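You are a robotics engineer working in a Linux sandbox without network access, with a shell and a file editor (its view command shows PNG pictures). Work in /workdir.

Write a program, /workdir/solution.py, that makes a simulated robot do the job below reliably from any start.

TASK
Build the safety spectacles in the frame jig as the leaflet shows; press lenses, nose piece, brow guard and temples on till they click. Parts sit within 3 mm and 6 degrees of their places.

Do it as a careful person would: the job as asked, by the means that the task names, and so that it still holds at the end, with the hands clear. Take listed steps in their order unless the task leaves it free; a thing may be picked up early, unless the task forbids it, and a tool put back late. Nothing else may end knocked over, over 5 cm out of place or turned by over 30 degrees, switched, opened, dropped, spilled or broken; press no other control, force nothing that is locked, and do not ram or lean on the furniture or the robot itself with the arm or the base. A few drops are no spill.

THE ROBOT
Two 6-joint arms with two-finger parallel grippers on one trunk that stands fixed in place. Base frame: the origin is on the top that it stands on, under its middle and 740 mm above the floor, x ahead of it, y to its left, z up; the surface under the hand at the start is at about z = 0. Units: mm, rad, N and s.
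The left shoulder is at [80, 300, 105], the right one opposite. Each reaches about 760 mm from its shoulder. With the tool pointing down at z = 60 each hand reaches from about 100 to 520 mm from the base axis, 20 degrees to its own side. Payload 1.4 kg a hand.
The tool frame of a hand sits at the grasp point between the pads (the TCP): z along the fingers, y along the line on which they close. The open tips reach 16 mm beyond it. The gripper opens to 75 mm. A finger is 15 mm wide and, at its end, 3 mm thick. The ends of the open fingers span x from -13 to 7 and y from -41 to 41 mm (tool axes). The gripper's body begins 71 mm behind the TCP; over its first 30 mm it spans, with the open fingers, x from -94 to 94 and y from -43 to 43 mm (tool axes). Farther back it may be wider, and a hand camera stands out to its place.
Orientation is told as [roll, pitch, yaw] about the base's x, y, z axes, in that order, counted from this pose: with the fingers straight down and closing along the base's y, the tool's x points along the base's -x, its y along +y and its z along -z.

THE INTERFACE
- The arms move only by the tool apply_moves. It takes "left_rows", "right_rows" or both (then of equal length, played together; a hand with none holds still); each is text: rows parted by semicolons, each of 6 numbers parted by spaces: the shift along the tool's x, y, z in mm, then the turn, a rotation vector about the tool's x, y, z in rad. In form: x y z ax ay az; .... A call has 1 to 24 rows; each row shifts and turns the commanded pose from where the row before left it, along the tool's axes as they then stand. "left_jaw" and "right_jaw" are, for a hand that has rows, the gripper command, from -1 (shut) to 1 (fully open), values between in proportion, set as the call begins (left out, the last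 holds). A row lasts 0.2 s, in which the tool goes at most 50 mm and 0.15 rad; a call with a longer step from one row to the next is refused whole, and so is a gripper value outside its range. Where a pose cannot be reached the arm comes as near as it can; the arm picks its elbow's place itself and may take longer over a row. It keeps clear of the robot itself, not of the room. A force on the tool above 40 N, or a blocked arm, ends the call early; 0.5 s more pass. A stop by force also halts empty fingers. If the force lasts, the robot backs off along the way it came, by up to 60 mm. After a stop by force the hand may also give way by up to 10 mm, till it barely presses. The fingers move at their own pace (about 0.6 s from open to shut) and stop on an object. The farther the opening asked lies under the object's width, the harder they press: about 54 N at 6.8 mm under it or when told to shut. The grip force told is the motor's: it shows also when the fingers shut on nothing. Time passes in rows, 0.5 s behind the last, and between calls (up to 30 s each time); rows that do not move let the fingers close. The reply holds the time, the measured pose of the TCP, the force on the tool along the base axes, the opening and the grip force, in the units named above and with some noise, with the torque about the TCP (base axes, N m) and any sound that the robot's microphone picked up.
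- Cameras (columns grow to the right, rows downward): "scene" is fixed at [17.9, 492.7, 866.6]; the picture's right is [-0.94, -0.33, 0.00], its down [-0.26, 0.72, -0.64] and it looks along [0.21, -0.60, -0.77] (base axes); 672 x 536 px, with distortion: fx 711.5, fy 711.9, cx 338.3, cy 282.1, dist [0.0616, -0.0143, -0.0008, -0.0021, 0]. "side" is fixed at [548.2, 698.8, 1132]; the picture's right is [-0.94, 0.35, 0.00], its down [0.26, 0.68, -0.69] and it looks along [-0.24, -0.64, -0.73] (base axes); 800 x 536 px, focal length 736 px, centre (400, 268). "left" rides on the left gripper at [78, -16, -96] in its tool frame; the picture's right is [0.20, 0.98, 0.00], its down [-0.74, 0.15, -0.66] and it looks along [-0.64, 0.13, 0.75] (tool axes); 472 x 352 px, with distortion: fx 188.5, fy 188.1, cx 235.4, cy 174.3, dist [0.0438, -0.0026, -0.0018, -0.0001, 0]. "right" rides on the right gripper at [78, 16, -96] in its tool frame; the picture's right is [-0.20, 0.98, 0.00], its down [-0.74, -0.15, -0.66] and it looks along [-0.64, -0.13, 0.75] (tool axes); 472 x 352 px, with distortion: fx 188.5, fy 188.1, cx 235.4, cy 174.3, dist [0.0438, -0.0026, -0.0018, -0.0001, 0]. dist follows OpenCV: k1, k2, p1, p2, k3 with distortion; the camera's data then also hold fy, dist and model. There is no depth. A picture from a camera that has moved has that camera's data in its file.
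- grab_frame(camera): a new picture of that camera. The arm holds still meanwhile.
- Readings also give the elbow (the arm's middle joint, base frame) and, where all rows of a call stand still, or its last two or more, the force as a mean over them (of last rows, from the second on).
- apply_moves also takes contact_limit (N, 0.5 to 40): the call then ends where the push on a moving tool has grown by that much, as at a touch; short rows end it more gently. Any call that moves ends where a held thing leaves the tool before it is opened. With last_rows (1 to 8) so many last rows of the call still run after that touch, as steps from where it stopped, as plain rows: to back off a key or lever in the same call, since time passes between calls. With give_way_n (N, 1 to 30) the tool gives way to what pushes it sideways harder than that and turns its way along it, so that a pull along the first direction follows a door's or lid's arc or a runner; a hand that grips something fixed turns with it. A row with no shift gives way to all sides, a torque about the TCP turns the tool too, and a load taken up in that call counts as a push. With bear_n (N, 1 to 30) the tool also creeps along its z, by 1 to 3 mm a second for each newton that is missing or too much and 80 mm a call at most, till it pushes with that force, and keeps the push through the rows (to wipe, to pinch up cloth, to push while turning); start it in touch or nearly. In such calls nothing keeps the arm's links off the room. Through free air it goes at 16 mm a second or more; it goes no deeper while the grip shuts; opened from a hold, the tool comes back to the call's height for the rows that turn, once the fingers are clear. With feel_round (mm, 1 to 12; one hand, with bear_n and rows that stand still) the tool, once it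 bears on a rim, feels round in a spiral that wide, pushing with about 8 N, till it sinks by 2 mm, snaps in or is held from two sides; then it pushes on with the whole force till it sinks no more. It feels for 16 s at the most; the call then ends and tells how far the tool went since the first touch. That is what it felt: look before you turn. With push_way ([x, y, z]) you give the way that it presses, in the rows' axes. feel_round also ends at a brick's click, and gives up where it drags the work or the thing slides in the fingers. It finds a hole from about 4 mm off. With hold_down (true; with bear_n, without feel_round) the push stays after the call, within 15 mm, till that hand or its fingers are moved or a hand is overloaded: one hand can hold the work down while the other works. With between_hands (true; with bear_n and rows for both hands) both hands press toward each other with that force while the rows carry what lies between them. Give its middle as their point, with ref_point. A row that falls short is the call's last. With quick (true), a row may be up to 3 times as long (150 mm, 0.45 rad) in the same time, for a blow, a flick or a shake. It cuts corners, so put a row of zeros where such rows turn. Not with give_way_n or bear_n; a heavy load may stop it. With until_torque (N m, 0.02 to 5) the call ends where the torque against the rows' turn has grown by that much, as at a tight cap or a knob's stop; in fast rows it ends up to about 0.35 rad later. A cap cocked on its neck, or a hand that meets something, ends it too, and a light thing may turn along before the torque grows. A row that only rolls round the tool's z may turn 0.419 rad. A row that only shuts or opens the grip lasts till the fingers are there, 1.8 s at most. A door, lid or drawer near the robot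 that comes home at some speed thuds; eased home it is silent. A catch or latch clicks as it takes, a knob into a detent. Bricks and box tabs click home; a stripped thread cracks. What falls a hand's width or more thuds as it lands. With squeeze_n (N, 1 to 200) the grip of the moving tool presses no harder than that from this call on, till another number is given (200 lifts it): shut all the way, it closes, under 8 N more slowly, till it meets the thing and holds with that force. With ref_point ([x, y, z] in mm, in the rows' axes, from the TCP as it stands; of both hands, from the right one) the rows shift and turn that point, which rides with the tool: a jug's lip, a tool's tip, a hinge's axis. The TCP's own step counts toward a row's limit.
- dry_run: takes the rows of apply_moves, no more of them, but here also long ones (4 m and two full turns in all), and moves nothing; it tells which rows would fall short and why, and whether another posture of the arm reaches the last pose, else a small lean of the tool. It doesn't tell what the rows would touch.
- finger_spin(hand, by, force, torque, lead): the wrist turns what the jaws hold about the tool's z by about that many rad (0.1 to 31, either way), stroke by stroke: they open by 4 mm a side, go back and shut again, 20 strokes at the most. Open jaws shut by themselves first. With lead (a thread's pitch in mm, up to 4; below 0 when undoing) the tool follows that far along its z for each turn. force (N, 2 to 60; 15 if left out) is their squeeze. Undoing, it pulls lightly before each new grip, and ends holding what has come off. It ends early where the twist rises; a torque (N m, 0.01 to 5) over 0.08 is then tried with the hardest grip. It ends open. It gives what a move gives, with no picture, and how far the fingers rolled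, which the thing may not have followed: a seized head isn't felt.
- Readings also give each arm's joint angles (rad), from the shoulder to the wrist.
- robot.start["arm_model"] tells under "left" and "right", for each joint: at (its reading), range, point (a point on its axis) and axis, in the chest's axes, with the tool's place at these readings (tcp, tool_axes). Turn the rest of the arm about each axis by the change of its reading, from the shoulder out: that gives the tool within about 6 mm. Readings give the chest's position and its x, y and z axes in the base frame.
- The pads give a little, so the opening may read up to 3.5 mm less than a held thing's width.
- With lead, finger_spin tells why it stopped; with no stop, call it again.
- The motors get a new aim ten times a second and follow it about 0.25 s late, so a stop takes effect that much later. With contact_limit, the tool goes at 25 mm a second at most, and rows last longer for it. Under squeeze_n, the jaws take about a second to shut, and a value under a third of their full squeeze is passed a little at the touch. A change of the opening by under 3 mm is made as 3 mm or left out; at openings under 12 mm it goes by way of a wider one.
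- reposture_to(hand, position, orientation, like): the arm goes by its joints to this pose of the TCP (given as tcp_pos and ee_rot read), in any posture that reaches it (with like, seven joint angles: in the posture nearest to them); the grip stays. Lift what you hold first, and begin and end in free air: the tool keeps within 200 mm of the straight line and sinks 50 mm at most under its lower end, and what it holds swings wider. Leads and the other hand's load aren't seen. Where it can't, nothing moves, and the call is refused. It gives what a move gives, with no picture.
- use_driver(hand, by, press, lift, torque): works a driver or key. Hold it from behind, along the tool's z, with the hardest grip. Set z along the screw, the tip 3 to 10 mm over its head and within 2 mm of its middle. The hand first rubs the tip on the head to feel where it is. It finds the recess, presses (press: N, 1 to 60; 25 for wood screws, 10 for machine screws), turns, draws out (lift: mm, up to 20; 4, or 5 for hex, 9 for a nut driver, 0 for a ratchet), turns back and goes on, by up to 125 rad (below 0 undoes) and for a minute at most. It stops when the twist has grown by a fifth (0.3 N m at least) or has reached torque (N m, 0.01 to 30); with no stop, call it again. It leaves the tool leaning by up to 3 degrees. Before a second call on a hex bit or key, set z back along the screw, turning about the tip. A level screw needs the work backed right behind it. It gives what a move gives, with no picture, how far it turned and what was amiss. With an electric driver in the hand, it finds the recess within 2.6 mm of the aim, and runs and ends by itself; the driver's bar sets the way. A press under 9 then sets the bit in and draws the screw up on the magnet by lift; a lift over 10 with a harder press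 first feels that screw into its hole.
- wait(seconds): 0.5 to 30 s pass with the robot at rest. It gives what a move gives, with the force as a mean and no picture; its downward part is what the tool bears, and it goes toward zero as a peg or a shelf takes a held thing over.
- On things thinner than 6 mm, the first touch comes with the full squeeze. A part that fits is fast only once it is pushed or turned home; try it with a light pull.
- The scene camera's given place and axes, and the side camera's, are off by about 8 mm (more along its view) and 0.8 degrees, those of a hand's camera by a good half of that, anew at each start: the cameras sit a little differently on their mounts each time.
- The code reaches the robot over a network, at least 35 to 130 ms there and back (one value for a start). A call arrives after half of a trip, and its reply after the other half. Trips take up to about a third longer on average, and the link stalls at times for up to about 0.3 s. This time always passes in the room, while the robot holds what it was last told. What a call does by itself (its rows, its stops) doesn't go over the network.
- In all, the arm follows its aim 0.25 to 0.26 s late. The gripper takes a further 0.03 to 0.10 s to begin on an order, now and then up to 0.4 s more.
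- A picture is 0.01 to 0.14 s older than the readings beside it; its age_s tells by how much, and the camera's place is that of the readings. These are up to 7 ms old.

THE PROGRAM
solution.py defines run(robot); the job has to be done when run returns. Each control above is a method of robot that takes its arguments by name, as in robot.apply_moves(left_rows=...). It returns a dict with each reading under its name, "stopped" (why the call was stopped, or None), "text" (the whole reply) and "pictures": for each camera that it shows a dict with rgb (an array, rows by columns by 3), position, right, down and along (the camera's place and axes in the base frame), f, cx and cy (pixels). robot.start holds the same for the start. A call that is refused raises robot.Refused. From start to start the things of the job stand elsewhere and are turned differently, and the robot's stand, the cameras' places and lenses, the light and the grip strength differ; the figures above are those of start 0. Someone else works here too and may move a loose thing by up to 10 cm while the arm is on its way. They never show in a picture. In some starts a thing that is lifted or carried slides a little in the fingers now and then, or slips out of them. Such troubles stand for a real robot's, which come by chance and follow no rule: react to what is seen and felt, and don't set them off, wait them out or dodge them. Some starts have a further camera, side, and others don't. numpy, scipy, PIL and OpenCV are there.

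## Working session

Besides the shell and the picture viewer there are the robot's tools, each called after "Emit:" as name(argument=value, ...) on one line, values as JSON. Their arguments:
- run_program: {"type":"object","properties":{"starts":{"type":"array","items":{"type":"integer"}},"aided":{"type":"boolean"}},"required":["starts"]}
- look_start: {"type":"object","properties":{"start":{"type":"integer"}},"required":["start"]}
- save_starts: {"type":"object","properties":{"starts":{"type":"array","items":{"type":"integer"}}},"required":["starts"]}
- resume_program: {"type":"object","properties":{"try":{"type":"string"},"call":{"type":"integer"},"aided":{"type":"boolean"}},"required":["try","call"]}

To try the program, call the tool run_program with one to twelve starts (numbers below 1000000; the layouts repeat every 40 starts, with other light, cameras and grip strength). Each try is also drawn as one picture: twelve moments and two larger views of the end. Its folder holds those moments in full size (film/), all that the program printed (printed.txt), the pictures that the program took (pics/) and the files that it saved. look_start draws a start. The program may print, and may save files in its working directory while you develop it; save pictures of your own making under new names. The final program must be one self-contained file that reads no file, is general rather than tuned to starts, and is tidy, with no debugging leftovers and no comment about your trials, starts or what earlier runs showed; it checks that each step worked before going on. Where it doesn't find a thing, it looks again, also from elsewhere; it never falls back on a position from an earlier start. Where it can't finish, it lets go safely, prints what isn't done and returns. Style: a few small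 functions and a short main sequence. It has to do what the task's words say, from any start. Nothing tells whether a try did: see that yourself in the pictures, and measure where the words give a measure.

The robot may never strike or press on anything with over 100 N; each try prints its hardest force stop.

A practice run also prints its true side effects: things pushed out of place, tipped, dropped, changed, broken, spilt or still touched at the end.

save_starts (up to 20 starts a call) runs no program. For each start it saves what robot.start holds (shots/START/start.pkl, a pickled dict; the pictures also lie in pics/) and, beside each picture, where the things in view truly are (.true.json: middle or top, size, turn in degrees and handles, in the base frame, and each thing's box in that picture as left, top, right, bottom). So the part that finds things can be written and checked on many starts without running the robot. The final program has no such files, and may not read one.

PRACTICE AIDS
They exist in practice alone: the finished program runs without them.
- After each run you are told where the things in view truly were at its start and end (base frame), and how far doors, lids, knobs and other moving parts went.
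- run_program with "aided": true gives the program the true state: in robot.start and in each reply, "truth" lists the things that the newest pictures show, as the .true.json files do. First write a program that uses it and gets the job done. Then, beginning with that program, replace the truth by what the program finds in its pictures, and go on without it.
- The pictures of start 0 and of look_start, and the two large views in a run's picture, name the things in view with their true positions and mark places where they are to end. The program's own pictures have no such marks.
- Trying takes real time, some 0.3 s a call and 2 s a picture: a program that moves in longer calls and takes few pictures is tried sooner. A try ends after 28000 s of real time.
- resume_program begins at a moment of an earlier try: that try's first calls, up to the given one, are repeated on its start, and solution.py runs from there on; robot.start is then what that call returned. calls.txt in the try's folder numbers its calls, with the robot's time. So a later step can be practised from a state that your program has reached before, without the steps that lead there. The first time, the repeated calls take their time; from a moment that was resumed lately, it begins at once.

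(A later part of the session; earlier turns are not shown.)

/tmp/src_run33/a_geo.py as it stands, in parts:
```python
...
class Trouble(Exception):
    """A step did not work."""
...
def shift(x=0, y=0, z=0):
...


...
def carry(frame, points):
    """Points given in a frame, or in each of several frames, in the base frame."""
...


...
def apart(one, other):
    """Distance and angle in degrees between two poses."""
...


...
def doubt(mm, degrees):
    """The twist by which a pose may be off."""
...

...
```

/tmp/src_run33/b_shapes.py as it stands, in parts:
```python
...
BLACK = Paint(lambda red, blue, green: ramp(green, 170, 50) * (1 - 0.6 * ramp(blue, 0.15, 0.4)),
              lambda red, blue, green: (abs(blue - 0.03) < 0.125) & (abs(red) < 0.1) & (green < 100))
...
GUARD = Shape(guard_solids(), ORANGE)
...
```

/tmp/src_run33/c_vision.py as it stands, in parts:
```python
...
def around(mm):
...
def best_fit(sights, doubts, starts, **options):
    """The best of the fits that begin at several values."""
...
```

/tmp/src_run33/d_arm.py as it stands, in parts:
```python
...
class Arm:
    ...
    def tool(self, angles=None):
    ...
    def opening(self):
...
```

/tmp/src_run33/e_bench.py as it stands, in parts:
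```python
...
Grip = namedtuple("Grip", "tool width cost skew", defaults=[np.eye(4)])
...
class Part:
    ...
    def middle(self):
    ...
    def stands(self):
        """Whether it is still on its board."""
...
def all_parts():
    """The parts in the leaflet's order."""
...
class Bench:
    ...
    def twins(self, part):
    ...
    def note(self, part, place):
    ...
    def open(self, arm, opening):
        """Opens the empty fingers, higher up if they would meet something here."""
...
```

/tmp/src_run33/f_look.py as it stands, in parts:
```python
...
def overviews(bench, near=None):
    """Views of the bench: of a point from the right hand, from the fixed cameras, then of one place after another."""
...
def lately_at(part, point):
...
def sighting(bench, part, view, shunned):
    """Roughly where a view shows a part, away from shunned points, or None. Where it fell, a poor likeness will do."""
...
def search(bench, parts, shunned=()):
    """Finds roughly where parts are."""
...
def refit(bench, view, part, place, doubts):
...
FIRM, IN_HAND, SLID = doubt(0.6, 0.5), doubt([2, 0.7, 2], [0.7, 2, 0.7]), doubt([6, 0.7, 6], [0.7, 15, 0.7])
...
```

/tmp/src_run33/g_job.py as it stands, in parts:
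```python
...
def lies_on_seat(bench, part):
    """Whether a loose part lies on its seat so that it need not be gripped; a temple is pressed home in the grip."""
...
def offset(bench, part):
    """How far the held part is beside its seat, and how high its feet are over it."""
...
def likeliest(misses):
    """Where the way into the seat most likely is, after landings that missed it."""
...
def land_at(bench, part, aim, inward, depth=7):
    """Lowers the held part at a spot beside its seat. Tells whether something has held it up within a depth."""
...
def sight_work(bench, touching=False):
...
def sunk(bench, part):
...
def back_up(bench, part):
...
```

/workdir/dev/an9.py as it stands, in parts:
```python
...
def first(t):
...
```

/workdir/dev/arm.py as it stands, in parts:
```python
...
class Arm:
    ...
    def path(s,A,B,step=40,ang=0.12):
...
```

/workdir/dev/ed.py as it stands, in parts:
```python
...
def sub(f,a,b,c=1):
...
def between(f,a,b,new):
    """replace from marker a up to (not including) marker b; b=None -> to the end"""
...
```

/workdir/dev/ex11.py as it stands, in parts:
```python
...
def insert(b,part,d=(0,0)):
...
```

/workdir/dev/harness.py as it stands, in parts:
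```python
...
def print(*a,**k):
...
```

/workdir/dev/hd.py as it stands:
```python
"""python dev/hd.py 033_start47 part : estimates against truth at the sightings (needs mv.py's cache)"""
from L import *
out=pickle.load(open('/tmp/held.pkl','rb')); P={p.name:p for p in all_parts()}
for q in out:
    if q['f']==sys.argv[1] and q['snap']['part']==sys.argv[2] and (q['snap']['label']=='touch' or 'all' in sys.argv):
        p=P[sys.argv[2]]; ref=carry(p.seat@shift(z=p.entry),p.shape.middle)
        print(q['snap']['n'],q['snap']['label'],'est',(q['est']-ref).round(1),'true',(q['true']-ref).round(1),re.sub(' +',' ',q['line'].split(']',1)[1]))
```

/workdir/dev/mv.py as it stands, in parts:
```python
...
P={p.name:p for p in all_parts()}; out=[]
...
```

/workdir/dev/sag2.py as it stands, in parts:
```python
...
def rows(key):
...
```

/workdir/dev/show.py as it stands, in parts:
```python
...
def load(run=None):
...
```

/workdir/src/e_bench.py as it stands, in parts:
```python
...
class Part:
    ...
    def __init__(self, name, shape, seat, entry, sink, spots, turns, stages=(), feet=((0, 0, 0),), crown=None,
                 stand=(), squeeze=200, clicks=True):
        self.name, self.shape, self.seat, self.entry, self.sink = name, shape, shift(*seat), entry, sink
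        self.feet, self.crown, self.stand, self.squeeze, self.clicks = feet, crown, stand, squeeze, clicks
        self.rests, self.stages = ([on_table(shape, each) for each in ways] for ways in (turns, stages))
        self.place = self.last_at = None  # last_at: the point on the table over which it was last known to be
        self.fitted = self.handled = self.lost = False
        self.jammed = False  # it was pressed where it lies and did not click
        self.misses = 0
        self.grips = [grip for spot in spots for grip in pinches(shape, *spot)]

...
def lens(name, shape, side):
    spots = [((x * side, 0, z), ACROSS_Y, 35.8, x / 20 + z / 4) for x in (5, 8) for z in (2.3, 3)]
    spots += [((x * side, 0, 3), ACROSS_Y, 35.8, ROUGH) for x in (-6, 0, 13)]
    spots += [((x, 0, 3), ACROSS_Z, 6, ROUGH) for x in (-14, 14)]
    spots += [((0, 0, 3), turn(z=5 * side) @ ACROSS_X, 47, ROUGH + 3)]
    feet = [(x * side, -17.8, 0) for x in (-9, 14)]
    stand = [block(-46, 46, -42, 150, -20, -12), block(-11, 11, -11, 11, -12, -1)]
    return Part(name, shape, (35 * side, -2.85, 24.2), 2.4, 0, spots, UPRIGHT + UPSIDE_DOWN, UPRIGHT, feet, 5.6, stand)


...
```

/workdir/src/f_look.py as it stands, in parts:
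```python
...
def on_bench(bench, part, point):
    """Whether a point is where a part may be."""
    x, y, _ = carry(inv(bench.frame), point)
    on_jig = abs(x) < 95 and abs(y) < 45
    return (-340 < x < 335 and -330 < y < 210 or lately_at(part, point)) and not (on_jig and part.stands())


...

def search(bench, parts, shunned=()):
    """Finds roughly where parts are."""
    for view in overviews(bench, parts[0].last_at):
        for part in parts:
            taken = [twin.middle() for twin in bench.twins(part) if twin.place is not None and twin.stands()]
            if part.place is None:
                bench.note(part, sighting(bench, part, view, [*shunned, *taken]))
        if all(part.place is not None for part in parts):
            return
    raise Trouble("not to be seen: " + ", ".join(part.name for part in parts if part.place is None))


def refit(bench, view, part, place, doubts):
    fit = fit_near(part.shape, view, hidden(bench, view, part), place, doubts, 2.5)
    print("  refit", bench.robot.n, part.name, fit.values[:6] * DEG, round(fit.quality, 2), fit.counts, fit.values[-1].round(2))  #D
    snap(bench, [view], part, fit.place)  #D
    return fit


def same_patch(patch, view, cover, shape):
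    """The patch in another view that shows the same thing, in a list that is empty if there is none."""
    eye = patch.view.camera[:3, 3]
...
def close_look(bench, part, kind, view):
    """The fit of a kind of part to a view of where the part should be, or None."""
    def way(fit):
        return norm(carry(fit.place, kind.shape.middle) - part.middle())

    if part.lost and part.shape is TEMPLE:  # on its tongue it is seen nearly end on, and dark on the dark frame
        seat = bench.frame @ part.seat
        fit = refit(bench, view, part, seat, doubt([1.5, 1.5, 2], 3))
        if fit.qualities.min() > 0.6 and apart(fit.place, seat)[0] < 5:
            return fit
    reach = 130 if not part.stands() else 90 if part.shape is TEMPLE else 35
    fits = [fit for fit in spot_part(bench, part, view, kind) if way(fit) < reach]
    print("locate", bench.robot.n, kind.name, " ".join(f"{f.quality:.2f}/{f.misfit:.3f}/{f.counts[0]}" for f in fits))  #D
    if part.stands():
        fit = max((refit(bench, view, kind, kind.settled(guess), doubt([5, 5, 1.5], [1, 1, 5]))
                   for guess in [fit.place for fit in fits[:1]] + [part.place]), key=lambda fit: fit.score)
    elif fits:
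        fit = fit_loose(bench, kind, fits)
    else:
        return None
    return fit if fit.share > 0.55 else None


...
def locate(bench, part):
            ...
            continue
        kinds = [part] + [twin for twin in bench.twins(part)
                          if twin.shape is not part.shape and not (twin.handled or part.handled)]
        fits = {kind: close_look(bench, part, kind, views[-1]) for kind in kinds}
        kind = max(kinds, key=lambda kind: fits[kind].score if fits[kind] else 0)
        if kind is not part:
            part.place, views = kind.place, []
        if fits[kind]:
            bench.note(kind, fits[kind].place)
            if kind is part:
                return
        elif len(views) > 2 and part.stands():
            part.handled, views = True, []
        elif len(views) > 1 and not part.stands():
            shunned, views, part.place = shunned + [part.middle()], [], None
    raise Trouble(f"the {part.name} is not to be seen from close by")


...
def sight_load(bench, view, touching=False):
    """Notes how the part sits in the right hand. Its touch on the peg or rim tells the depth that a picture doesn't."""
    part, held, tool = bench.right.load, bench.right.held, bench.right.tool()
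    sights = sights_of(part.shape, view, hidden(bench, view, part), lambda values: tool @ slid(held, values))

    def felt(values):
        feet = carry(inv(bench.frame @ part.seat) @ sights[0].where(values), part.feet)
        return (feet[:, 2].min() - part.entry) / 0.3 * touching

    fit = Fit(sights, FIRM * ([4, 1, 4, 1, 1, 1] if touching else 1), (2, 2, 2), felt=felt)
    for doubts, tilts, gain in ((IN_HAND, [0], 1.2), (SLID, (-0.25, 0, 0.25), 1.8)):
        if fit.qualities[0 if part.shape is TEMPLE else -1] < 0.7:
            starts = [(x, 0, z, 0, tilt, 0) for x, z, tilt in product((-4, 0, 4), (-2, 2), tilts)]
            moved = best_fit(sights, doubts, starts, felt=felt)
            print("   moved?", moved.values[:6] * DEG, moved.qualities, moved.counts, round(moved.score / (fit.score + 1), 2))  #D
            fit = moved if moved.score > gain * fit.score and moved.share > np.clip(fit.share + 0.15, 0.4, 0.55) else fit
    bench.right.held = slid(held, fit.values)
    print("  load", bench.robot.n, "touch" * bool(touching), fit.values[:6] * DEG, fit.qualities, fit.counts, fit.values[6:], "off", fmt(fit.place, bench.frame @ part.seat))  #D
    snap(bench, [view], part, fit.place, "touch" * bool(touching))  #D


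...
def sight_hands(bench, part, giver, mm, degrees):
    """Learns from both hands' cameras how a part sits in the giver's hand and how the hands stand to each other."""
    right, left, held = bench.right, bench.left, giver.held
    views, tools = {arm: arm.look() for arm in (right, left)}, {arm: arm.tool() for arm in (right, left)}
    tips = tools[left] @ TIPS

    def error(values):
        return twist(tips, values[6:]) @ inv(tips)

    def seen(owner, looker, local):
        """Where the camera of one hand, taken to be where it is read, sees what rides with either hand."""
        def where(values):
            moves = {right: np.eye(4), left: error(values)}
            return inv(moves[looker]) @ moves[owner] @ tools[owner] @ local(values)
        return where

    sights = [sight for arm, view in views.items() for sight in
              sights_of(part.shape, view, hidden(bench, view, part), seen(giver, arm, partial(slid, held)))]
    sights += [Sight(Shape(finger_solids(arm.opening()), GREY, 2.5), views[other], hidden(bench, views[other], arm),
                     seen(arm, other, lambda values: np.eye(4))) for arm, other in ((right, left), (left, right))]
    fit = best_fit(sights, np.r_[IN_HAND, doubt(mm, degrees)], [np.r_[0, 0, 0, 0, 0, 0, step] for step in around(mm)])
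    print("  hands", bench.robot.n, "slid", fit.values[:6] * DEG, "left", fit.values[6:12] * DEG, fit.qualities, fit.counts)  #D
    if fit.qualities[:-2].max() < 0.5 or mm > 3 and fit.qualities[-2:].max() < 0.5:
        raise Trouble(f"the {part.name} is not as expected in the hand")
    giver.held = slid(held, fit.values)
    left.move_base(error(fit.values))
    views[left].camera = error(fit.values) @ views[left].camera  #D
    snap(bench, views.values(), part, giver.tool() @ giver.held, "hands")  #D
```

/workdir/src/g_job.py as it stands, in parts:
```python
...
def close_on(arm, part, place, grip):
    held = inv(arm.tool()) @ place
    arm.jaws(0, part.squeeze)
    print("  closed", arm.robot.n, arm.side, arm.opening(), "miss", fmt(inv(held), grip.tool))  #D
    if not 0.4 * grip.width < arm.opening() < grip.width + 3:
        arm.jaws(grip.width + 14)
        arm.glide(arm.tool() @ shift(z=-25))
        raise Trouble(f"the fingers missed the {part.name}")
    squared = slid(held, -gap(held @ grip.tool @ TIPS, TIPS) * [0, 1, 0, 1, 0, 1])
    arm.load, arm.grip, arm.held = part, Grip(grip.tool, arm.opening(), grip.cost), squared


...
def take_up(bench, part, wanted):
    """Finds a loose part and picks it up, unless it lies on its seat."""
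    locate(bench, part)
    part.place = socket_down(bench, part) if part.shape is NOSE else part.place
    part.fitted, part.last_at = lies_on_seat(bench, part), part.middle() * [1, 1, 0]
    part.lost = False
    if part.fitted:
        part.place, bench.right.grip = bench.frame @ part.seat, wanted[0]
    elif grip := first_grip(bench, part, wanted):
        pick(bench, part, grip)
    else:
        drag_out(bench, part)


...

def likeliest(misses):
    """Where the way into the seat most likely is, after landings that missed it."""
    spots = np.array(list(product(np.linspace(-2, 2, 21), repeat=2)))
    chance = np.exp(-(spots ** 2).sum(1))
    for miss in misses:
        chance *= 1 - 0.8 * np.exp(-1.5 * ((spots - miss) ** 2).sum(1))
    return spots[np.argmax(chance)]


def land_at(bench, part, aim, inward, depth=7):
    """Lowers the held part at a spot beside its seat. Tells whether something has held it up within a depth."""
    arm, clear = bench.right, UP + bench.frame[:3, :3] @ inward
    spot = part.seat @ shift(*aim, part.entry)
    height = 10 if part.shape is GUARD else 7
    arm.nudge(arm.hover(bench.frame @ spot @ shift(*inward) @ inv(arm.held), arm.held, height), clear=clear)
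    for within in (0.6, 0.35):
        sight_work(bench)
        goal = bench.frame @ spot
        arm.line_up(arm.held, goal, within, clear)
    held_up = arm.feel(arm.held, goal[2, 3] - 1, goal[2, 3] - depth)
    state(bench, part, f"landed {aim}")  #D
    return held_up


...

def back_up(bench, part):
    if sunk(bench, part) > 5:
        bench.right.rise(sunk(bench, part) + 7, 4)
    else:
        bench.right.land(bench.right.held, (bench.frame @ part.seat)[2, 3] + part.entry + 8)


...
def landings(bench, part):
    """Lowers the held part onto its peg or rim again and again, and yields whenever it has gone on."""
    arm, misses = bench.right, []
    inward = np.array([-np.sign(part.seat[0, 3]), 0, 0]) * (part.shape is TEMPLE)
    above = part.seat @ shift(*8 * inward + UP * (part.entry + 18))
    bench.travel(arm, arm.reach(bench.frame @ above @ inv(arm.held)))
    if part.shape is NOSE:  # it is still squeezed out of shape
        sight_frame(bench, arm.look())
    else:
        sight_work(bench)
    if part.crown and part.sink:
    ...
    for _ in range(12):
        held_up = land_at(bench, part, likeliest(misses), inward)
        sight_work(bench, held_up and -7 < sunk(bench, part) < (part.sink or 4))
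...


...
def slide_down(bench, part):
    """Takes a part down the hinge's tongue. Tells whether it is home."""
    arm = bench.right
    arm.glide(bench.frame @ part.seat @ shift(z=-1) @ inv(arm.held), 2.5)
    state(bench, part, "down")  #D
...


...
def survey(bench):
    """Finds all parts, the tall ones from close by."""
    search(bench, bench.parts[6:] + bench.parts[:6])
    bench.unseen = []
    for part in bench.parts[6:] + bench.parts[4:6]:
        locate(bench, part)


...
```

View /workdir/v/s.png

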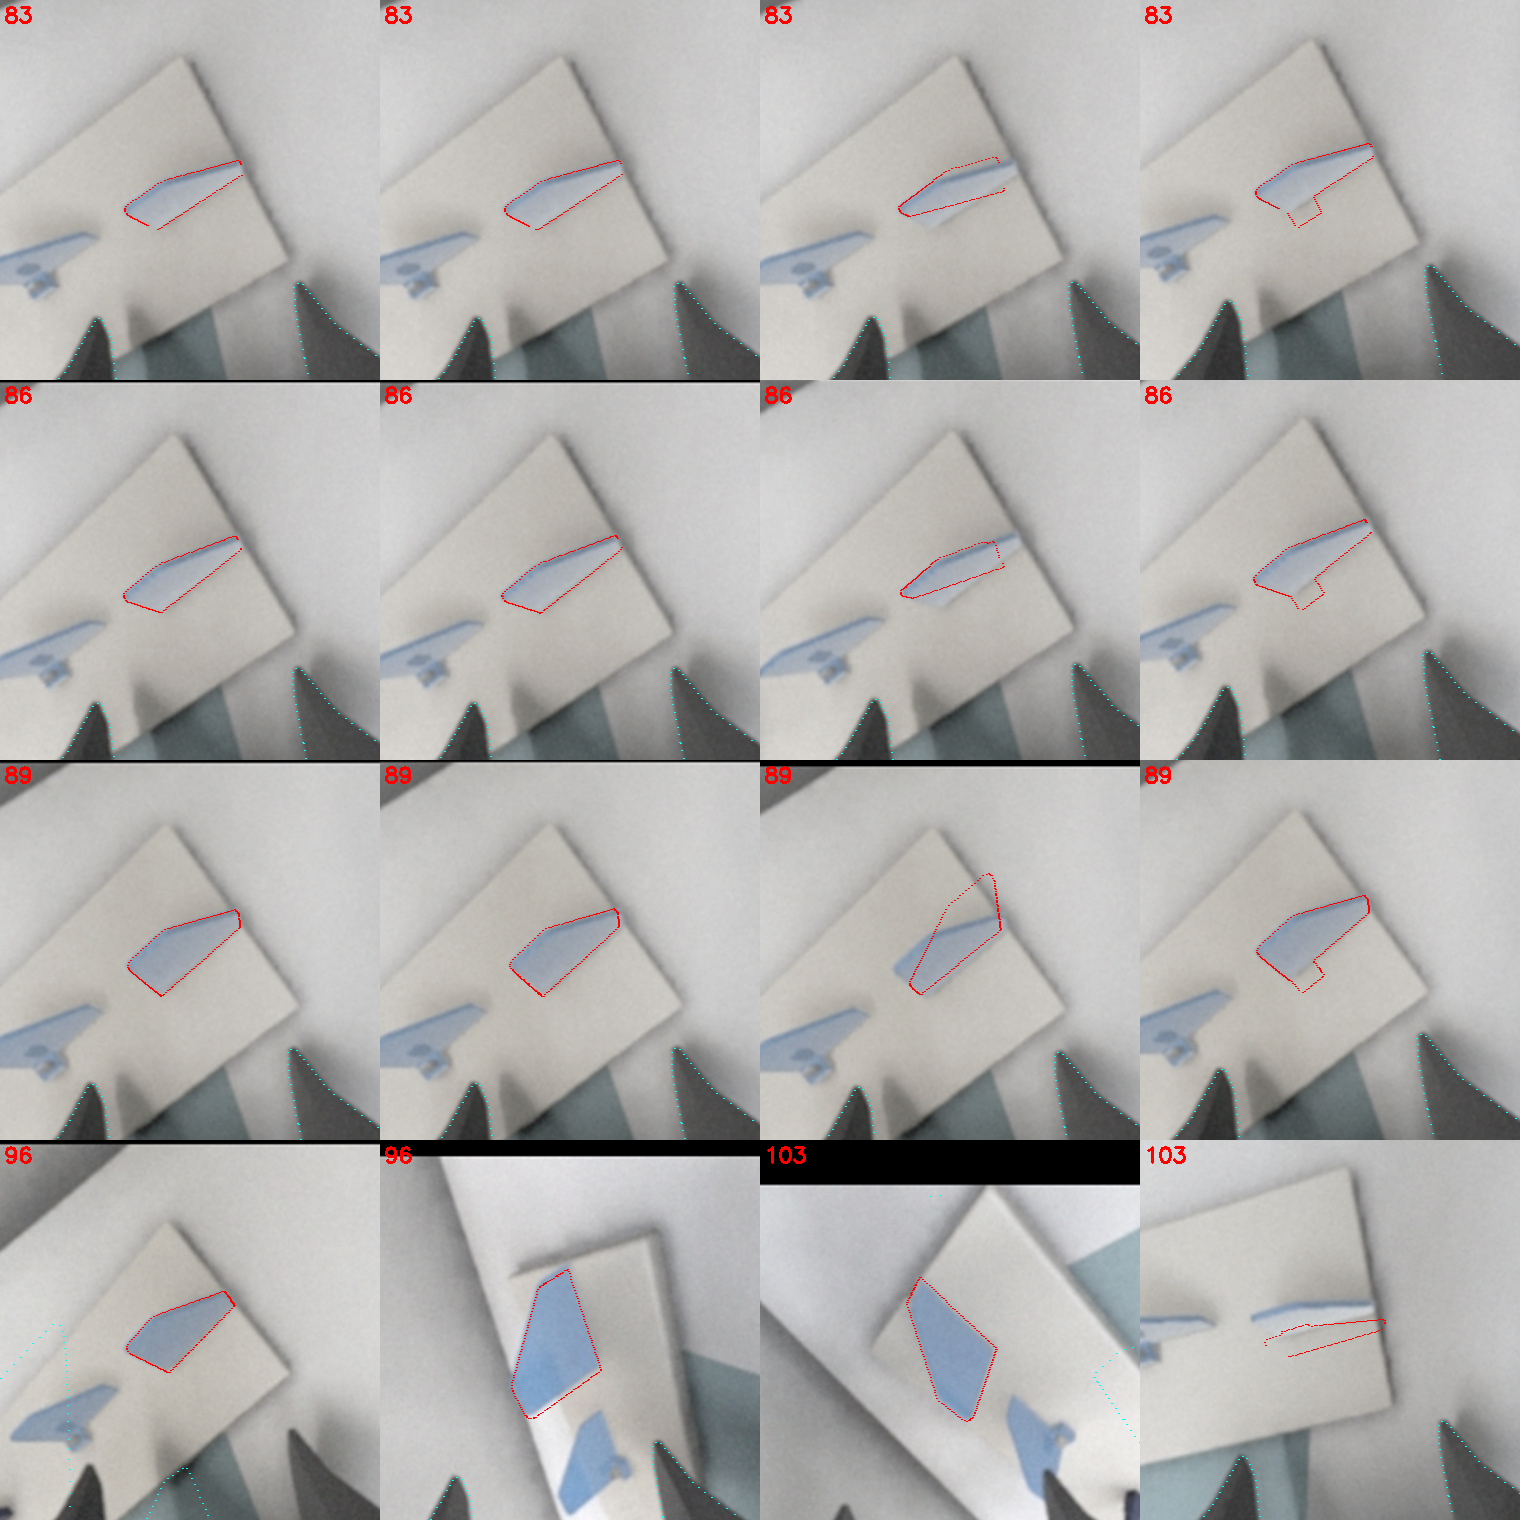

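```bash
cd /workdir; python dev/hd.py 033_start60 "right temple" all | cut -c1-200 | tail -8; python - <<'E'
import sys; sys.path.insert(0,'dev')
from L import *
out=pickle.load(open('/tmp/held.pkl','rb')); P={p.name:p for p in all_parts()}
import collections
for name in ('right temple','left temple','right shield','left shield','brow guard','nose piece'):
    p=P[name]; ref=carry(p.seat@shift(z=p.entry),p.shape.middle); rows=collections.defaultdict(list)
    for q in out:
        if q['snap']['part']==name and q['f'][:3] in('033','032','031'): rows[q['f']].append(q)
    print(name)
    for f,qs in rows.items():
        t=[q for q in qs if q['snap']['label']=='touch']
        deep=[q for q in qs if (q['est']-ref)[2]<-(p.sink-0.3)]
        print('  ',f,'touches',len(t),'in:',[( (q['est']-ref).round(1).tolist(),(q['true']-ref).round(1).tolist()) for q in deep[:1]])
E
```

```text
1260  est [0.1 0.5 6.5] true [0.  4.2 7. ]  [0.84 0.17] [79 2] [-0.06 0.01] off [-0.55 1.48 20.15 0.93 0.6 0.03]
1265 touch est [-0.2  0.7  0. ] true [ 0.   4.2 -0. ]  [0.9 0.17] [73 2] [-0.03 0. ] off [-0.42 0.4 13.5 -0.29 0.18 -0. ]
1268  est [ 1.2 -1.1  4. ] true [1.  2.2 4. ]  [0.91 0.17] [77 2] [-0.04 -0. ] off [ 0.85 -0.2 17.6 0.81 0.35 -0.07]
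1274  est [-0.7 -1.   4.1] true [-1.   2.2  4. ]  [0.91 0.17] [79 2] [-0.04 -0.01] off [-1.56 0.05 17.71 0.96 0.83 -0.07]
1278 touch est [-0.7  0.5  0. ] true [-1.   3.2 -0. ]  [0.87 0.17] [69 2] [ 0.02 -0.03] off [-1.2 0.59 13.52 0.13 0.48 -0.09]
1281  est [-2.6 -0.1  5.2] true [-3.   2.2  5. ]  [0.87 0.08] [111 1] [-0.02 -0.02] off [-3.48 1.02 18.82 1.05 0.78 0.39]
1285  est [ 0.8 -1.1  4.5] true [1.  1.2 5. ]  [0.9 0.08] [78 1] [0.01 0.01] off [ 0.86 -0.14 18.13 0.9 -0.02 0.09]
1290  est [-0.4 -1.  -7.3] true [-1.   1.2 -7. ]  [0.84 0.08] [52 1] [ 0.01 -0.01] off [ 0.18 -2.43 6.07 -1.33 -0.53 0.26]
right temple
   032_start10 touches 5 in: [([-0.3, -0.6, -9.4], [0.0, 3.2, -9.0])]
   032_start18 touches 0 in: [([-0.4, 0.1, -6.9], [-1.0, 0.2, -8.0])]
   032_start26 touches 0 in: [([-1.2, 0.5, -9.3], [-1.0, -0.8, -9.0])]
   032_start36 touches 0 in: []
   032_start39 touches 0 in: [([-0.5, 0.4, -8.7], [-1.0, 2.2, -8.0])]
   032_start4 touches 0 in: [([0.2, 2.0, -9.3], [0.0, 0.2, -7.0])]
   033_start47 touches 0 in: [([-0.9, 0.6, -6.8], [-1.0, 3.2, -7.0])]
   033_start52 touches 0 in: [([-1.1, 0.7, -7.7], [-1.0, 2.2, -9.0])]
   033_start54 touches 2 in: [([-0.0, 1.2, -11.3], [-1.0, 2.2, -7.0])]
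   033_start55 touches 0 in: [([-0.6, -0.5, -9.2], [-1.0, 1.2, -9.0])]
   033_start56 touches 0 in: [([-0.2, -0.3, -7.4], [1.0, 1.2, -9.0])]
   033_start59 touches 0 in: [([-0.9, 0.3, -7.5], [-2.0, 2.2, -8.0])]
   033_start60 touches 28 in: [([-0.4, -1.0, -7.3], [-1.0, 1.2, -7.0])]
   033_start63 touches 0 in: [([-0.8, 0.5, -8.0], [-1.0, 3.2, -9.0])]
   033_start65 touches 0 in: [([-0.9, 1.4, -9.2], [-1.0, 2.2, -9.0])]
left temple
   032_start10 touches 0 in: [([0.9, 1.6, -7.4], [0.0, 1.2, -6.0])]
   032_start18 touches 1 in: [([0.5, 1.9, -8.8], [-1.0, -0.8, -9.0])]
   032_start26 touches 3 in: [([-0.3, 0.4, -7.0], [-1.0, 1.2, -7.0])]
   032_start39 touches 5 in: [([0.4, -1.0, -7.8], [0.0, -0.8, -8.0])]
   032_start4 touches 0 in: [([0.9, 1.0, -7.6], [0.0, 1.2, -6.0])]
   033_start47 touches 0 in: [([0.9, 0.2, -7.7], [1.0, 0.2, -8.0])]
   033_start52 touches 2 in: [([-0.3, 0.5, -8.0], [0.0, 3.2, -8.0])]
   033_start54 touches 0 in: [([1.0, 0.8, -8.6], [0.0, 1.2, -8.0])]
   033_start55 touches 0 in: [([0.2, 0.1, -9.9], [0.0, 2.2, -11.0])]
   033_start56 touches 0 in: [([0.4, 0.8, -8.8], [1.0, 2.2, -9.0])]
   033_start59 touches 1 in: [([-0.2, 0.9, -8.0], [-1.0, 1.2, -8.0])]
   033_start63 touches 1 in: [([0.1, 1.3, -6.7], [0.0, 1.2, -7.0])]
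   033_start65 touches 0 in: [([-0.2, -0.2, -9.3], [0.0, 1.2, -11.0])]
right shield
   032_start10 touches 0 in: [([0.3, 0.9, -10.2], [0.8, -0.3, -10.0])]
   032_start18 touches 0 in: [([-0.1, 0.6, -6.9], [-0.2, -1.3, -6.0])]
   032_start26 touches 0 in: [([-0.2, 0.7, -9.7], [-0.2, -0.3, -9.0])]
   032_start36 touches 0 in: [([-0.4, 0.6, -9.5], [-0.2, 0.7, -9.0])]
   032_start39 touches 0 in: [([-0.1, 0.2, -8.4], [-0.2, -0.3, -9.0])]
   032_start4 touches 0 in: [([-0.2, -0.3, -9.4], [-0.2, -0.3, -10.0])]
   033_start47 touches 0 in: [([-0.2, -0.5, -6.9], [-0.2, 0.7, -8.0])]
   033_start52 touches 1 in: [([-0.0, 0.0, -9.1], [-0.2, 0.7, -10.0])]
   033_start54 touches 1 in: [([-0.3, 0.9, -7.1], [-0.2, -1.3, -3.0])]
   033_start55 touches 1 in: [([-0.1, -0.1, -7.8], [-0.2, 0.7, -8.0])]
   033_start56 touches 1 in: [([-0.3, 0.3, -7.6], [-0.2, -0.3, -8.0])]
   033_start59 touches 0 in: [([-0.0, -0.3, -6.8], [-0.2, -1.3, -7.0])]
   033_start60 touches 0 in: [([-0.5, -1.3, -7.4], [-0.2, -0.3, -9.0])]
   033_start63 touches 1 in: [([-0.0, 0.8, -7.6], [-0.2, 0.7, -8.0])]
   033_start65 touches 0 in: [([-0.3, -1.2, -8.7], [-0.2, -0.3, -10.0])]
left shield
   032_start10 touches 0 in: [([0.1, 0.8, -7.3], [0.2, 0.7, -7.0])]
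   032_start18 touches 0 in: [([0.4, 1.8, -8.3], [-0.8, -0.3, -7.0])]
   032_start26 touches 0 in: [([0.1, -0.3, -8.1], [0.2, 1.7, -9.0])]
   032_start36 touches 1 in: [([1.0, 0.6, -7.4], [0.2, 0.7, -8.0])]
   032_start39 touches 1 in: [([0.6, 0.7, -8.5], [0.2, 0.7, -8.0])]
   032_start4 touches 0 in: [([-0.9, -1.6, -8.5], [0.2, -4.3, 2.0])]
   033_start47 touches 0 in: [([1.0, 0.2, -6.2], [0.2, -0.3, -6.0])]
   033_start52 touches 0 in: [([0.8, -0.6, -6.7], [0.2, -0.3, -9.0])]
   033_start54 touches 0 in: [([0.3, 0.2, -6.9], [-0.8, -0.3, -6.0])]
   033_start55 touches 0 in: [([1.2, -0.7, -9.9], [1.2, 1.7, -11.0])]
   033_start56 touches 0 in: [([1.0, 0.0, -7.4], [1.2, 1.7, -8.0])]
   033_start59 touches 0 in: [([1.4, 2.0, -8.6], [0.2, 0.7, -7.0])]
   033_start60 touches 0 in: [([0.5, -0.6, -7.1], [0.2, -0.3, -8.0])]
   033_start63 touches 0 in: [([0.5, 0.1, -11.9], [0.2, -0.3, -13.0])]
   033_start65 touches 0 in: [([0.2, -1.6, -8.0], [0.2, 0.7, -10.0])]
brow guard
   033_start47 touches 12 in: [([-2.0, -0.7, -3.3], [-0.0, -1.0, -0.5])]
   033_start52 touches 1 in: [([-1.1, -0.2, -4.4], [-0.0, 0.0, -2.5])]
   033_start54 touches 1 in: [([-0.7, -0.4, -3.8], [-0.0, 0.0, -0.5])]
   033_start55 touches 1 in: [([-0.5, -0.2, -4.4], [-0.0, 0.0, -3.5])]
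   033_start56 touches 2 in: [([0.9, 0.2, -4.8], [-0.0, 0.0, -2.5])]
   033_start59 touches 1 in: [([1.0, 0.3, -4.8], [-0.0, 0.0, -3.5])]
   033_start60 touches 1 in: [([-0.3, 0.0, -4.7], [-0.0, 1.0, -3.5])]
   033_start63 touches 2 in: [([-1.0, -0.2, -4.5], [-0.0, 0.0, -3.5])]
   033_start65 touches 2 in: [([-0.9, -0.1, -4.3], [-0.0, 0.0, -2.5])]
nose piece
   033_start47 touches 1 in: [([-0.2, -0.5, -4.4], [-0.0, -0.4, -4.0])]
   033_start52 touches 1 in: [([0.1, -0.5, -4.8], [-0.0, -0.4, -4.0])]
   033_start54 touches 1 in: [([-0.6, -0.4, -4.6], [-0.0, -0.4, -2.0])]
   033_start55 touches 1 in: [([-0.2, -1.0, -2.8], [-0.0, 0.6, -5.0])]
   033_start56 touches 1 in: [([0.0, -0.6, -4.7], [-0.0, -0.4, -5.0])]
   033_start59 touches 1 in: [([-0.0, -0.5, -4.6], [-0.0, -0.4, -4.0])]
   033_start60 touches 1 in: [([-0.0, -0.6, -4.7], [-0.0, -0.4, -5.0])]
   033_start63 touches 1 in: [([-0.2, -0.3, -4.8], [-0.0, -0.4, -4.0])]
   033_start65 touches 1 in: [([-0.3, -0.5, -4.8], [-0.0, 0.6, -5.0])]
```

```bash
cd /workdir; cat > /tmp/e.py <<'E'
import sys; sys.path.insert(0,'/workdir/dev')
from ed import *
sub('e_bench','(35 * side, -2.85, 24.2), 2.4, 0,','(35 * side, -2.85, 24.2), 1.7, 0,')
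sub('e_bench','''        self.misses = 0
''','''        self.misses = 0  # picks in a row that have failed
        self.tried = []  # where beside its seat it has been set down in the present grip
''')
sub('g_job','''    arm.load, arm.grip, arm.held = part, Grip(grip.tool, arm.opening(), grip.cost), squared
''','''    arm.load, arm.grip, arm.held, part.tried = part, Grip(grip.tool, arm.opening(), grip.cost), squared, []
''')
between('g_job','def likeliest(misses):','def land_at(','''def likeliest(bench, part):
    """Where the way into the seat most likely is, after landings that missed it. Pictures tell least along the pads."""
    spots = np.array(list(product(np.linspace(-3.2, 3.2, 33), repeat=2)))
    closing = (inv(bench.frame) @ bench.right.tool())[:2, 1]
    chance = (1.2 + (spots ** 2).sum(1) + 2 * (spots @ closing) ** 2) ** -2
    for miss in part.tried:
        chance *= 1 - 0.8 * np.exp(-1.5 * ((spots - miss) ** 2).sum(1))
    return spots[np.argmax(chance)]


''')
sub('g_job','''    height = 10 if part.shape is GUARD else 7
''','''    height = (10 if part.shape is GUARD else 7) + 6 * (apart(arm.tool() @ arm.held, bench.frame @ spot)[1] > 6)
''')
sub('g_job','''    arm, misses = bench.right, []
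    inward =''','''    arm = bench.right
    inward =''')
between('g_job','        held_up = land_at(bench, part, likeliest(misses), inward)','        back_up(bench, part)\n    raise Trouble(f"the {part.name} does not find','''        held_up = land_at(bench, part, likeliest(bench, part), inward)
        sight_work(bench, held_up and -7 < sunk(bench, part) < (part.sink or 4))
        beside, depth = offset(bench, part)[0], sunk(bench, part)
        if held_up and depth < -6:
            raise Trouble(f"the {part.name} is held up over its seat")
        if norm(beside) < 4.2 and depth > part.sink if part.sink else held_up and norm(beside) < 2 and depth > -1.5:
            yield
        elif part.sink:
            part.tried.append(beside)
''')
# sight_load
sub('f_look','''            fit = moved if moved.score > gain * fit.score and moved.share > np.clip(fit.share + 0.15, 0.4, 0.55) else fit
''','''            sure = moved.share > np.clip(fit.share + 0.15, 0.4, 0.55)
            if moved.score > gain * fit.score and sure and (part.shape.paint is not BLACK or moved.qualities[-1] > 0.75):
                fit = moved
''')
sub('f_look','''    return (-340 < x < 335 and -330 < y < 210 or lately_at(part, point)) and not (on_jig and part.stands())
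''','''    inside = (-280 if part.stands() else -340) < x < 335 and -330 < y < 210
    return (inside or lately_at(part, point)) and not (on_jig and part.stands())
''')
between('f_look','def search(bench, parts, shunned=()):','def refit(','''def search(bench, parts, shunned=()):
    """Finds roughly where parts are. It looks first where one was last seen, or beside its twin."""
    def standing_twins(part):
        return [twin.middle() for twin in bench.twins(part) if twin.place is not None and twin.stands()]

    missing = [part for part in parts if part.place is None]
    hints = [hint for part in missing for hint in [part.last_at] + standing_twins(part) if hint is not None]
    for view in overviews(bench, hints[0] if hints else None) if missing else ():
        for part in missing:
            bench.note(part, sighting(bench, part, view, [*shunned, *standing_twins(part)]))
        missing = [part for part in missing if part.place is None]
        if not missing:
            return
    for part in missing:
        part.misses += 1
        part.handled |= part.misses > 2  # it may have fallen off its board
    if missing:
        raise Trouble("not to be seen: " + ", ".join(part.name for part in missing))


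''')
sub('f_look','''    return fit if fit.share > 0.55 else None
''','''    return fit if fit.share > 0.55 or part.stands() and fit.quality > 0.62 else None
''')
between('f_look','''            bench.note(kind, fits[kind].place)
            if kind is part:''','    raise Trouble(f"the {part.name} is not to be seen from close by")','''            bench.note(kind, fits[kind].place)
            kind.last_at = kind.middle() * [1, 1, 0]
            if kind is part:
                return
        elif len(views) > 3 and part.stands() and part.last_at is not None:  # it has left its board
            part.handled, views = True, []
        elif len(views) > 1 + 2 * part.stands():
            shunned, views, part.place = shunned + [part.middle()], [], None
''')
sub('g_job','''    part.fitted, part.last_at = lies_on_seat(bench, part), part.middle() * [1, 1, 0]
    part.lost = False
''','''    part.fitted, part.lost = lies_on_seat(bench, part), False
''')
sub('g_job','''    """Finds all parts, the tall ones from close by."""
    search(bench, bench.parts[6:] + bench.parts[:6])
    bench.unseen = []
    for part in bench.parts[6:] + bench.parts[4:6]:
''','''    """Finds all parts, those on boards from close by, the tallest first."""
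    search(bench, bench.parts[::-1])
    bench.unseen = []
    for part in bench.parts[6:] + bench.parts[4:6] + bench.parts[1::-1]:
''')
sub('f_look','''    fit = best_fit(sights, np.r_[IN_HAND, doubt(mm, degrees)], [np.r_[0, 0, 0, 0, 0, 0, step] for step in around(mm)])
''','''    doubts = np.r_[doubt([2, 0.1, 2], [0.2, 2, 0.2]), doubt(mm, degrees)]
    fit = best_fit(sights, doubts, [np.r_[np.zeros(6), step] for step in around(mm)])
''')
E
python /tmp/e.py; grep -n "stand\b\|IN_HAND" src/*.py | cut -c1-160 | head -30; cat src/b_shapes.py | sed -n 1,150p
```

```text
src/e_bench.py:52:    may be set down to be taken anew, and stand is the board that it waits on.
src/e_bench.py:56:                 stand=(), squeeze=200, clicks=True):
src/e_bench.py:58:        self.feet, self.crown, self.stand, self.squeeze, self.clicks = feet, crown, stand, squeeze, clicks
src/e_bench.py:72:        return bool(self.stand) and not self.handled
src/e_bench.py:75:        on_stand = [shift(z=-self.stand[0][0][0][0, 2])] if self.stand else []
src/e_bench.py:76:        return on_stand if self.stands() else on_stand + self.rests
src/e_bench.py:92:    stand = [block(-46, 46, -42, 150, -20, -12), block(-11, 11, -11, 11, -12, -1)]
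src/e_bench.py:93:    return Part(name, shape, (35 * side, -2.85, 24.2), 1.7, 0, spots, UPRIGHT + UPSIDE_DOWN, UPRIGHT, feet, 5.6, stand)
src/e_bench.py:126:    return Part(name, shape, (69 * side, 15, 37.5), 20.5, 5, spots, turns, UPRIGHT, stand=PEG, clicks=False)
src/e_bench.py:134:    return Part(name, TEMPLE, (69 * side, 15, 44.5), 13.5, 5, spots, ON_SIDE + [turn(x=-91.5), turn(x=83)], stand=PEG)
src/e_bench.py:178:        self.unseen = UNSEEN  # where tall things may stand that are not yet found
src/e_bench.py:188:            self.stands[part] = boxes(part.stand, place)
src/f_look.py:324:FIRM, IN_HAND, SLID = doubt(0.6, 0.5), doubt([2, 0.7, 2], [0.7, 2, 0.7]), doubt([6, 0.7, 6], [0.7, 15, 0.7])
src/f_look.py:375:    for doubts, tilts, gain in ((IN_HAND, [0], 1.2), (SLID, (-0.25, 0, 0.25), 1.8)):
src/f_look.py:409:    """Learns from both hands' cameras how a part sits in the giver's hand and how the hands stand to each other."""


# ---------------------------------------------------------------- paints

def tints(colours):
    """Red and blue against green, and the green itself."""
    logs = np.log(colours + 8)
    return logs[..., 0] - logs[..., 1], logs[..., 2] - logs[..., 1], colours[..., 1]


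# tone falls from 1 to 0 across a thing's edge; patch tells where a colour is plainly the thing's
Paint = namedtuple("Paint", "tone patch")
NAVY = Paint(lambda red, blue, green: 0.4 * ramp(blue - red, -0.05, 0.3) + 0.6 * ramp(green, 190, 60),
             lambda red, blue, green: (blue > 0.14) & (green < 90))
BLACK = Paint(lambda red, blue, green: ramp(green, 170, 50) * (1 - 0.6 * ramp(blue, 0.15, 0.4)),
              lambda red, blue, green: (abs(blue - 0.03) < 0.125) & (abs(red) < 0.1) & (green < 100))
GREY = Paint(lambda red, blue, green: ramp(green, 125, 60), None)
WHITE = Paint(lambda red, blue, green: ramp(green, 50, 130), None)
YELLOW = Paint(lambda red, blue, green: ramp(-blue, 0.15, 0.7) * ramp(red, 0.5, 0.35),
               lambda red, blue, green: (blue < -0.35) & (red < 0.3) & (red > 0))
ORANGE = Paint(lambda red, blue, green: ramp(red, 0.1, 0.5), lambda red, blue, green: red > 0.33)
SKY = Paint(lambda red, blue, green: ramp(blue, 0.01, 0.2), lambda red, blue, green: (blue > 0.11) & (green > 72))
GLOSSY_NAVY = Paint(lambda red, blue, green: 0.5 * ramp(blue, 0.02, 0.3) + 0.5 * ramp(green, 190, 60),
                    lambda red, blue, green: (blue > 0.085) & (red > -0.06) & (green < 135))
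NAVY_AND_ORANGE = Paint(lambda *tint: np.maximum(GLOSSY_NAVY.tone(*tint), ORANGE.tone(*tint)),
                        lambda *tint: NAVY.patch(*tint) | GLOSSY_NAVY.patch(*tint) | ORANGE.patch(*tint))

# ---------------------------------------------------------------- shapes
# Parts are drawn as they sit in the frame: x along the brow, y toward the brow, z up.

def oblong(x0, x1, y0, y1):
    return np.array([[x0, y0], [x1, y0], [x1, y1], [x0, y1]], float)


def strip(start, end, width):
    start, end = np.array(start), np.array(end)
    side = (end - start)[::-1] * [1, -1] / norm(end - start) * width / 2
    return np.array([start - side, start + side, end + side, end - side])


def rounded(corners, radii, steps=4):
    corners, outline = np.array(corners, float), []
    for k, radius in enumerate(np.broadcast_to(radii, len(corners))):
        back, on = (leg / norm(leg) for leg in corners[[k - 1, (k + 1) % len(corners)]] - corners[k])
        half = np.arccos(back @ on) / 2
        middle = (back + on) / norm(back + on) / np.sin(half)
        for t in np.linspace(0, 1, steps + 1 if radius else 1):
            ray = (back * (1 - t) + on * t) / np.tan(half) - middle
            outline.append(corners[k] + radius * (middle + ray / norm(ray)))
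    return np.array(outline)


def prism(outline, low, high, holes=(), axes=(0, 1, 2)):
    """A solid as pairs of matching loops: its outline first, then its holes."""
    return [[np.c_[loop, np.full(len(loop), level)][:, axes] for level in (low, high)] for loop in (outline, *holes)]


def mirrored(solids, axis=0):
    return [[[loop * (1 - 2 * np.eye(3)[axis]) for loop in pair] for pair in solid] for solid in solids]


class Shape:
    """Solids, points along their edges, their paint, and the shapes that show in a picture from above and below."""

    def __init__(self, solids, paint=None, spacing=1.5, marks=(), faces=None):
        self.solids, self.paint, self.faces = solids, paint, faces or [[self, *marks]] * 2
        pairs = [pair for solid in solids for pair in solid]
        starts = np.vstack([np.vstack([a, b, a]) for a, b in pairs])
        edges = np.vstack([np.vstack([np.roll(a, -1, 0), np.roll(b, -1, 0), b]) for a, b in pairs]) - starts
        lengths = norm(edges, axis=1)
        counts = np.maximum(1, np.round(lengths / spacing)).astype(int)
        along = np.concatenate([(np.arange(n) + 0.5) / n for n in counts])
        self.points = np.repeat(starts, counts, 0) + np.repeat(edges, counts, 0) * along[:, None]
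        self.directions = np.repeat(edges / lengths[:, None], counts, 0)
        self.low, self.high = starts.min(0), starts.max(0)
        self.middle, self.size = (self.low + self.high) / 2, norm(self.high - self.low)

    def shown(self, place, view):
        return self.faces[int((inv(place) @ view.camera)[2, 3] < 0)]


FRAME_TOP = 26.85


def frame_solids():
    half = rounded([(0, -0.8), (9.1, -0.8), (15.9, -25), (59.7, -25), (62.4, 6.2), (73.7, 6.2), (73.7, 25), (0, 25)],
                   [0, 0, 13, 13, 0, 0, 0, 0])[1:-1]
    outline = np.vstack([half, half[::-1] * [-1, 1]])
    corners = np.array([(11.5, 13.2), (20.4, -18.9), (54.2, -18.9), (56.9, 13.2)])
    opening = rounded(corners, 6.9)
    seat = rounded((corners - corners.mean(0)) * 1.13 + corners.mean(0), 8.9)
    side = [prism(oblong(64.5, 73.7, 6.2, 25), 26.8, 30), prism(oblong(66, 72, 9, 21), 35.2, 37.5),
            prism(rounded(oblong(28.3, 31.7, 19.3, 22.7), 1.6, 1), 26.8, 32)]
    return [prism(outline, 22, 24.2, [opening, opening * [-1, 1]]),
            prism(outline, 24.2, FRAME_TOP, [seat, seat * [-1, 1]])] + side + mirrored(side)


def lens_shape(side):
    outline = rounded([(-26, 18), (-16.2, -17.8), (21, -17.8), (24, 18)], 8.8) * [side, 1]
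    label = Shape([prism(oblong(7.1, 17.1, 3.1, 13.1) * [side, 1], 6.1, 6.11)], WHITE, 0.8)
    top, bottom = (Shape([prism(outline, level, level + 0.01)], BLACK) for level in (5.8, 0.2))
    return Shape([prism(outline, 0, 6)], BLACK, faces=[[top, label], [bottom]])


def nose_solids():
    leg = [prism(strip((4.54, -4.3), (9.95, -20.3), 3), 0, 12)]
    return [prism(rounded(oblong(-6, 6, -6.2, 6), 0.8, 2), 0, 12)] + leg + mirrored(leg)


def guard_solids():
    lengths = (np.linspace(start, start + 26, 4) for start in (-52, -26, 0, 26))
    return [prism(np.vstack([np.c_[x, 12.3 + 6.7 * (x / 52) ** 2], [(x[-1], 0), (x[0], 0)]]), -4, 4, axes=(0, 2, 1))
            for x in lengths]


def shield_shape(side):
    plate = rounded([(6.9, 0), (6.9, 42), (-8.9, 42), (-34.2, 13.8), (-34.2, 0)], [0, 3, 3, 3, 0], 2)
    collar = prism(oblong(-3.3, 4.2, -5.85, 5.85) * [side, 1], 0, 5.6)
    return Shape([prism(plate, 4.2 * side, 5.8 * side, axes=(2, 0, 1)), collar], SKY, 1, marks=[Shape([collar], SKY, 0.4)])


def temple_solids():
    sideways = (2, 0, 1)
    return [prism(oblong(-3.1, 3.1, -5.7, 5.7), 0, 14),
            prism(np.array([(-5.6, 14), (5.6, 14), (3.1, 76), (-3.1, 76)]), -2.1, 2.1, axes=sideways),
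            prism(oblong(-3.6, 3.6, 76, 94), -2.8, 2.8, axes=sideways),
            prism(strip((-1.4, 93), (-16.9, 118), 7.7), -2.8, 2.8, axes=sideways)]


def finger_solids(opening):
    """Both fingers in the tool frame: at each z their far and near x, inner y, and near and far outer y."""
    levels = [(16, -4.2, 6.8, 0, 2.45, 1.3), (0, -17.9, 7, 0, 5.2, 4.2),
              (-12, -28.4, 7.3, 0.7, 7.2, 6), (-58, -72, 7.8, 3.6, 26, 19.5)]
    loops = [np.array([(far, inner, z), (near, inner, z), (near, outer, z), (far, rear, z)]) + (0, opening / 2, 0)
             for z, far, near, inner, outer, rear in levels]
    finger = [[[a, b]] for a, b in zip(loops, loops[1:])]
    return finger + mirrored(finger, 1)


def palm_solids(opening):
    return [prism(oblong(-92, 9, -26 - opening / 2, 26 + opening / 2), -74, -58),
            prism(oblong(-42, 42, -43, 43), -105, -70)]


FRAME = Shape(frame_solids(), NAVY)
RIGHT_LENS, LEFT_LENS = lens_shape(1), lens_shape(-1)
NOSE = Shape(nose_solids(), YELLOW, 1)
GUARD = Shape(guard_solids(), ORANGE)
RIGHT_SHIELD, LEFT_SHIELD = shield_shape(1), shield_shape(-1)
TEMPLE = Shape(temple_solids(), NAVY_AND_ORANGE, 1, marks=[Shape(temple_solids()[2:], ORANGE, 1)])
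```

```bash
cd /workdir; ls shots | wc -l; python - <<'E'
import json,glob,collections
import numpy as np
R=collections.defaultdict(list)
for d in sorted(glob.glob('shots/*')):
    T={}
    for f in glob.glob(d+'/pics/*.true.json'):
        j=json.load(open(f)); j=j if isinstance(j,list) else j.get('things',j)
        for t in j: T[t['name']]=t
    if not R: print(list(T), list(T.values())[0])
    fr=[t for n,t in T.items() if 'frame' in n and 'jig' not in n]
    if not fr: continue
    p=lambda t: np.array(t.get('middle',t.get('top')))
    for n,t in T.items():
        d_=p(t)-p(fr[0]); R[n].append((-d_[1],d_[0]))
for n,v in R.items(): v=np.array(v); print(n,len(v),v.min(0),v.max(0))
E
```

```text
39
['left side shield', 'right side shield', 'left safety lens', 'right safety lens', 'nose piece', 'brow guard', 'click temple', 'right frame hinge', 'tinted blank', 'frame front', 'blank board', 'peg board', 'left frame hinge'] {'name': 'left side shield', 'centre': [180.0, -350.0, 29.0], 'size': [10.0, 41.0, 42.0], 'yaw': -95.0, 'tilt': 0, 'foot_top_z': [8.0, 50.0]}Traceback (most recent call last):
  File "<stdin>", line 14, in <module>
TypeError: unsupported operand type(s) for -: 'NoneType' and 'NoneType'
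```

```bash
cd /workdir; python - <<'E'
import json,glob,collections
import numpy as np
R=collections.defaultdict(list)
for d in sorted(glob.glob('shots/*')):
    T={}
    for f in glob.glob(d+'/pics/*.true.json'):
        j=json.load(open(f)); j=j if isinstance(j,list) else j.get('things',j)
        for t in j: T[t['name']]=t
    if 'frame front' not in T: continue
    p=lambda t: np.array(t.get('centre') or t.get('top'))
    for n,t in T.items():
        try: d_=p(t)-p(T['frame front']); R[n].append((-d_[1],d_[0]))
        except Exception: pass
for n,v in R.items(): v=np.array(v); print(n,len(v),v.min(0),v.max(0))
E
cat dev/build.py; cat dev/on.py; python dev/build.py on && timeout 500 python dev/fake.py 14 2>&1 | tail -5
```

```text
left side shield 19 [ 152. -190.] [251. -72.]
right side shield 19 [ 174. -125.] [235.  -7.]
left safety lens 19 [-217. -176.] [-162.  -44.]
right safety lens 18 [-211. -106.] [-164.   26.]
nose piece 19 [-239. -175.] [150. 147.]
brow guard 19 [-108. -223.] [118. 147.]
click temple 19 [150.  16.] [262. 135.]
right frame hinge 19 [69. 15.] [69. 15.]
tinted blank 19 [-758.  -73.] [-382.   97.]
frame front 19 [-0.  0.] [-0.  0.]
blank board 17 [-348.   22.] [-348.   22.]
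peg board 17 [169. -67.] [229.  36.]
left frame hinge 16 [-69.  15.] [-69.  15.]
edging block 6 [-305.    2.] [-305.    2.]
leaflet 1 [-570.  291.] [-570.  291.]
import sys,glob,re
src=''.join(open(f).read() for f in sorted(glob.glob('src/*.py')))
if sys.argv[1:]==['final']:
    src='\n'.join(l for l in src.split('\n') if not l.endswith('#D'))
else:
    src+='\n'+open('dev/harness.py').read()+''.join(open(f'dev/{a}.py').read() for a in sys.argv[1:])
open('solution.py','w').write(src)
# go on with the next part after a failure
TRIES=5
def main(robot):
    b=Bench(robot); bad=[]
    for step in (learn_hands, learn_right_arm, survey, learn_left_arm): insist(b,step)
    for p in b.parts:
        checkpoint(b,p); b.right.clicks=0
        try: insist(b,mount,p)
        except Trouble: bad.append(p.name); clear_hands(b)
        if robot.n>LIMIT or len(bad)>2: break
    clear_hands(b); print('Not done' if bad else 'Done',bad)
Trouble 628: the fingers missed the nose piece.
Setback: the fingers missed the nose piece.
Not done ['right lens', 'left lens', 'nose piece']
cpu 345 s, 118 pics 630 calls, fitted 0
time 719.3000000000176
```

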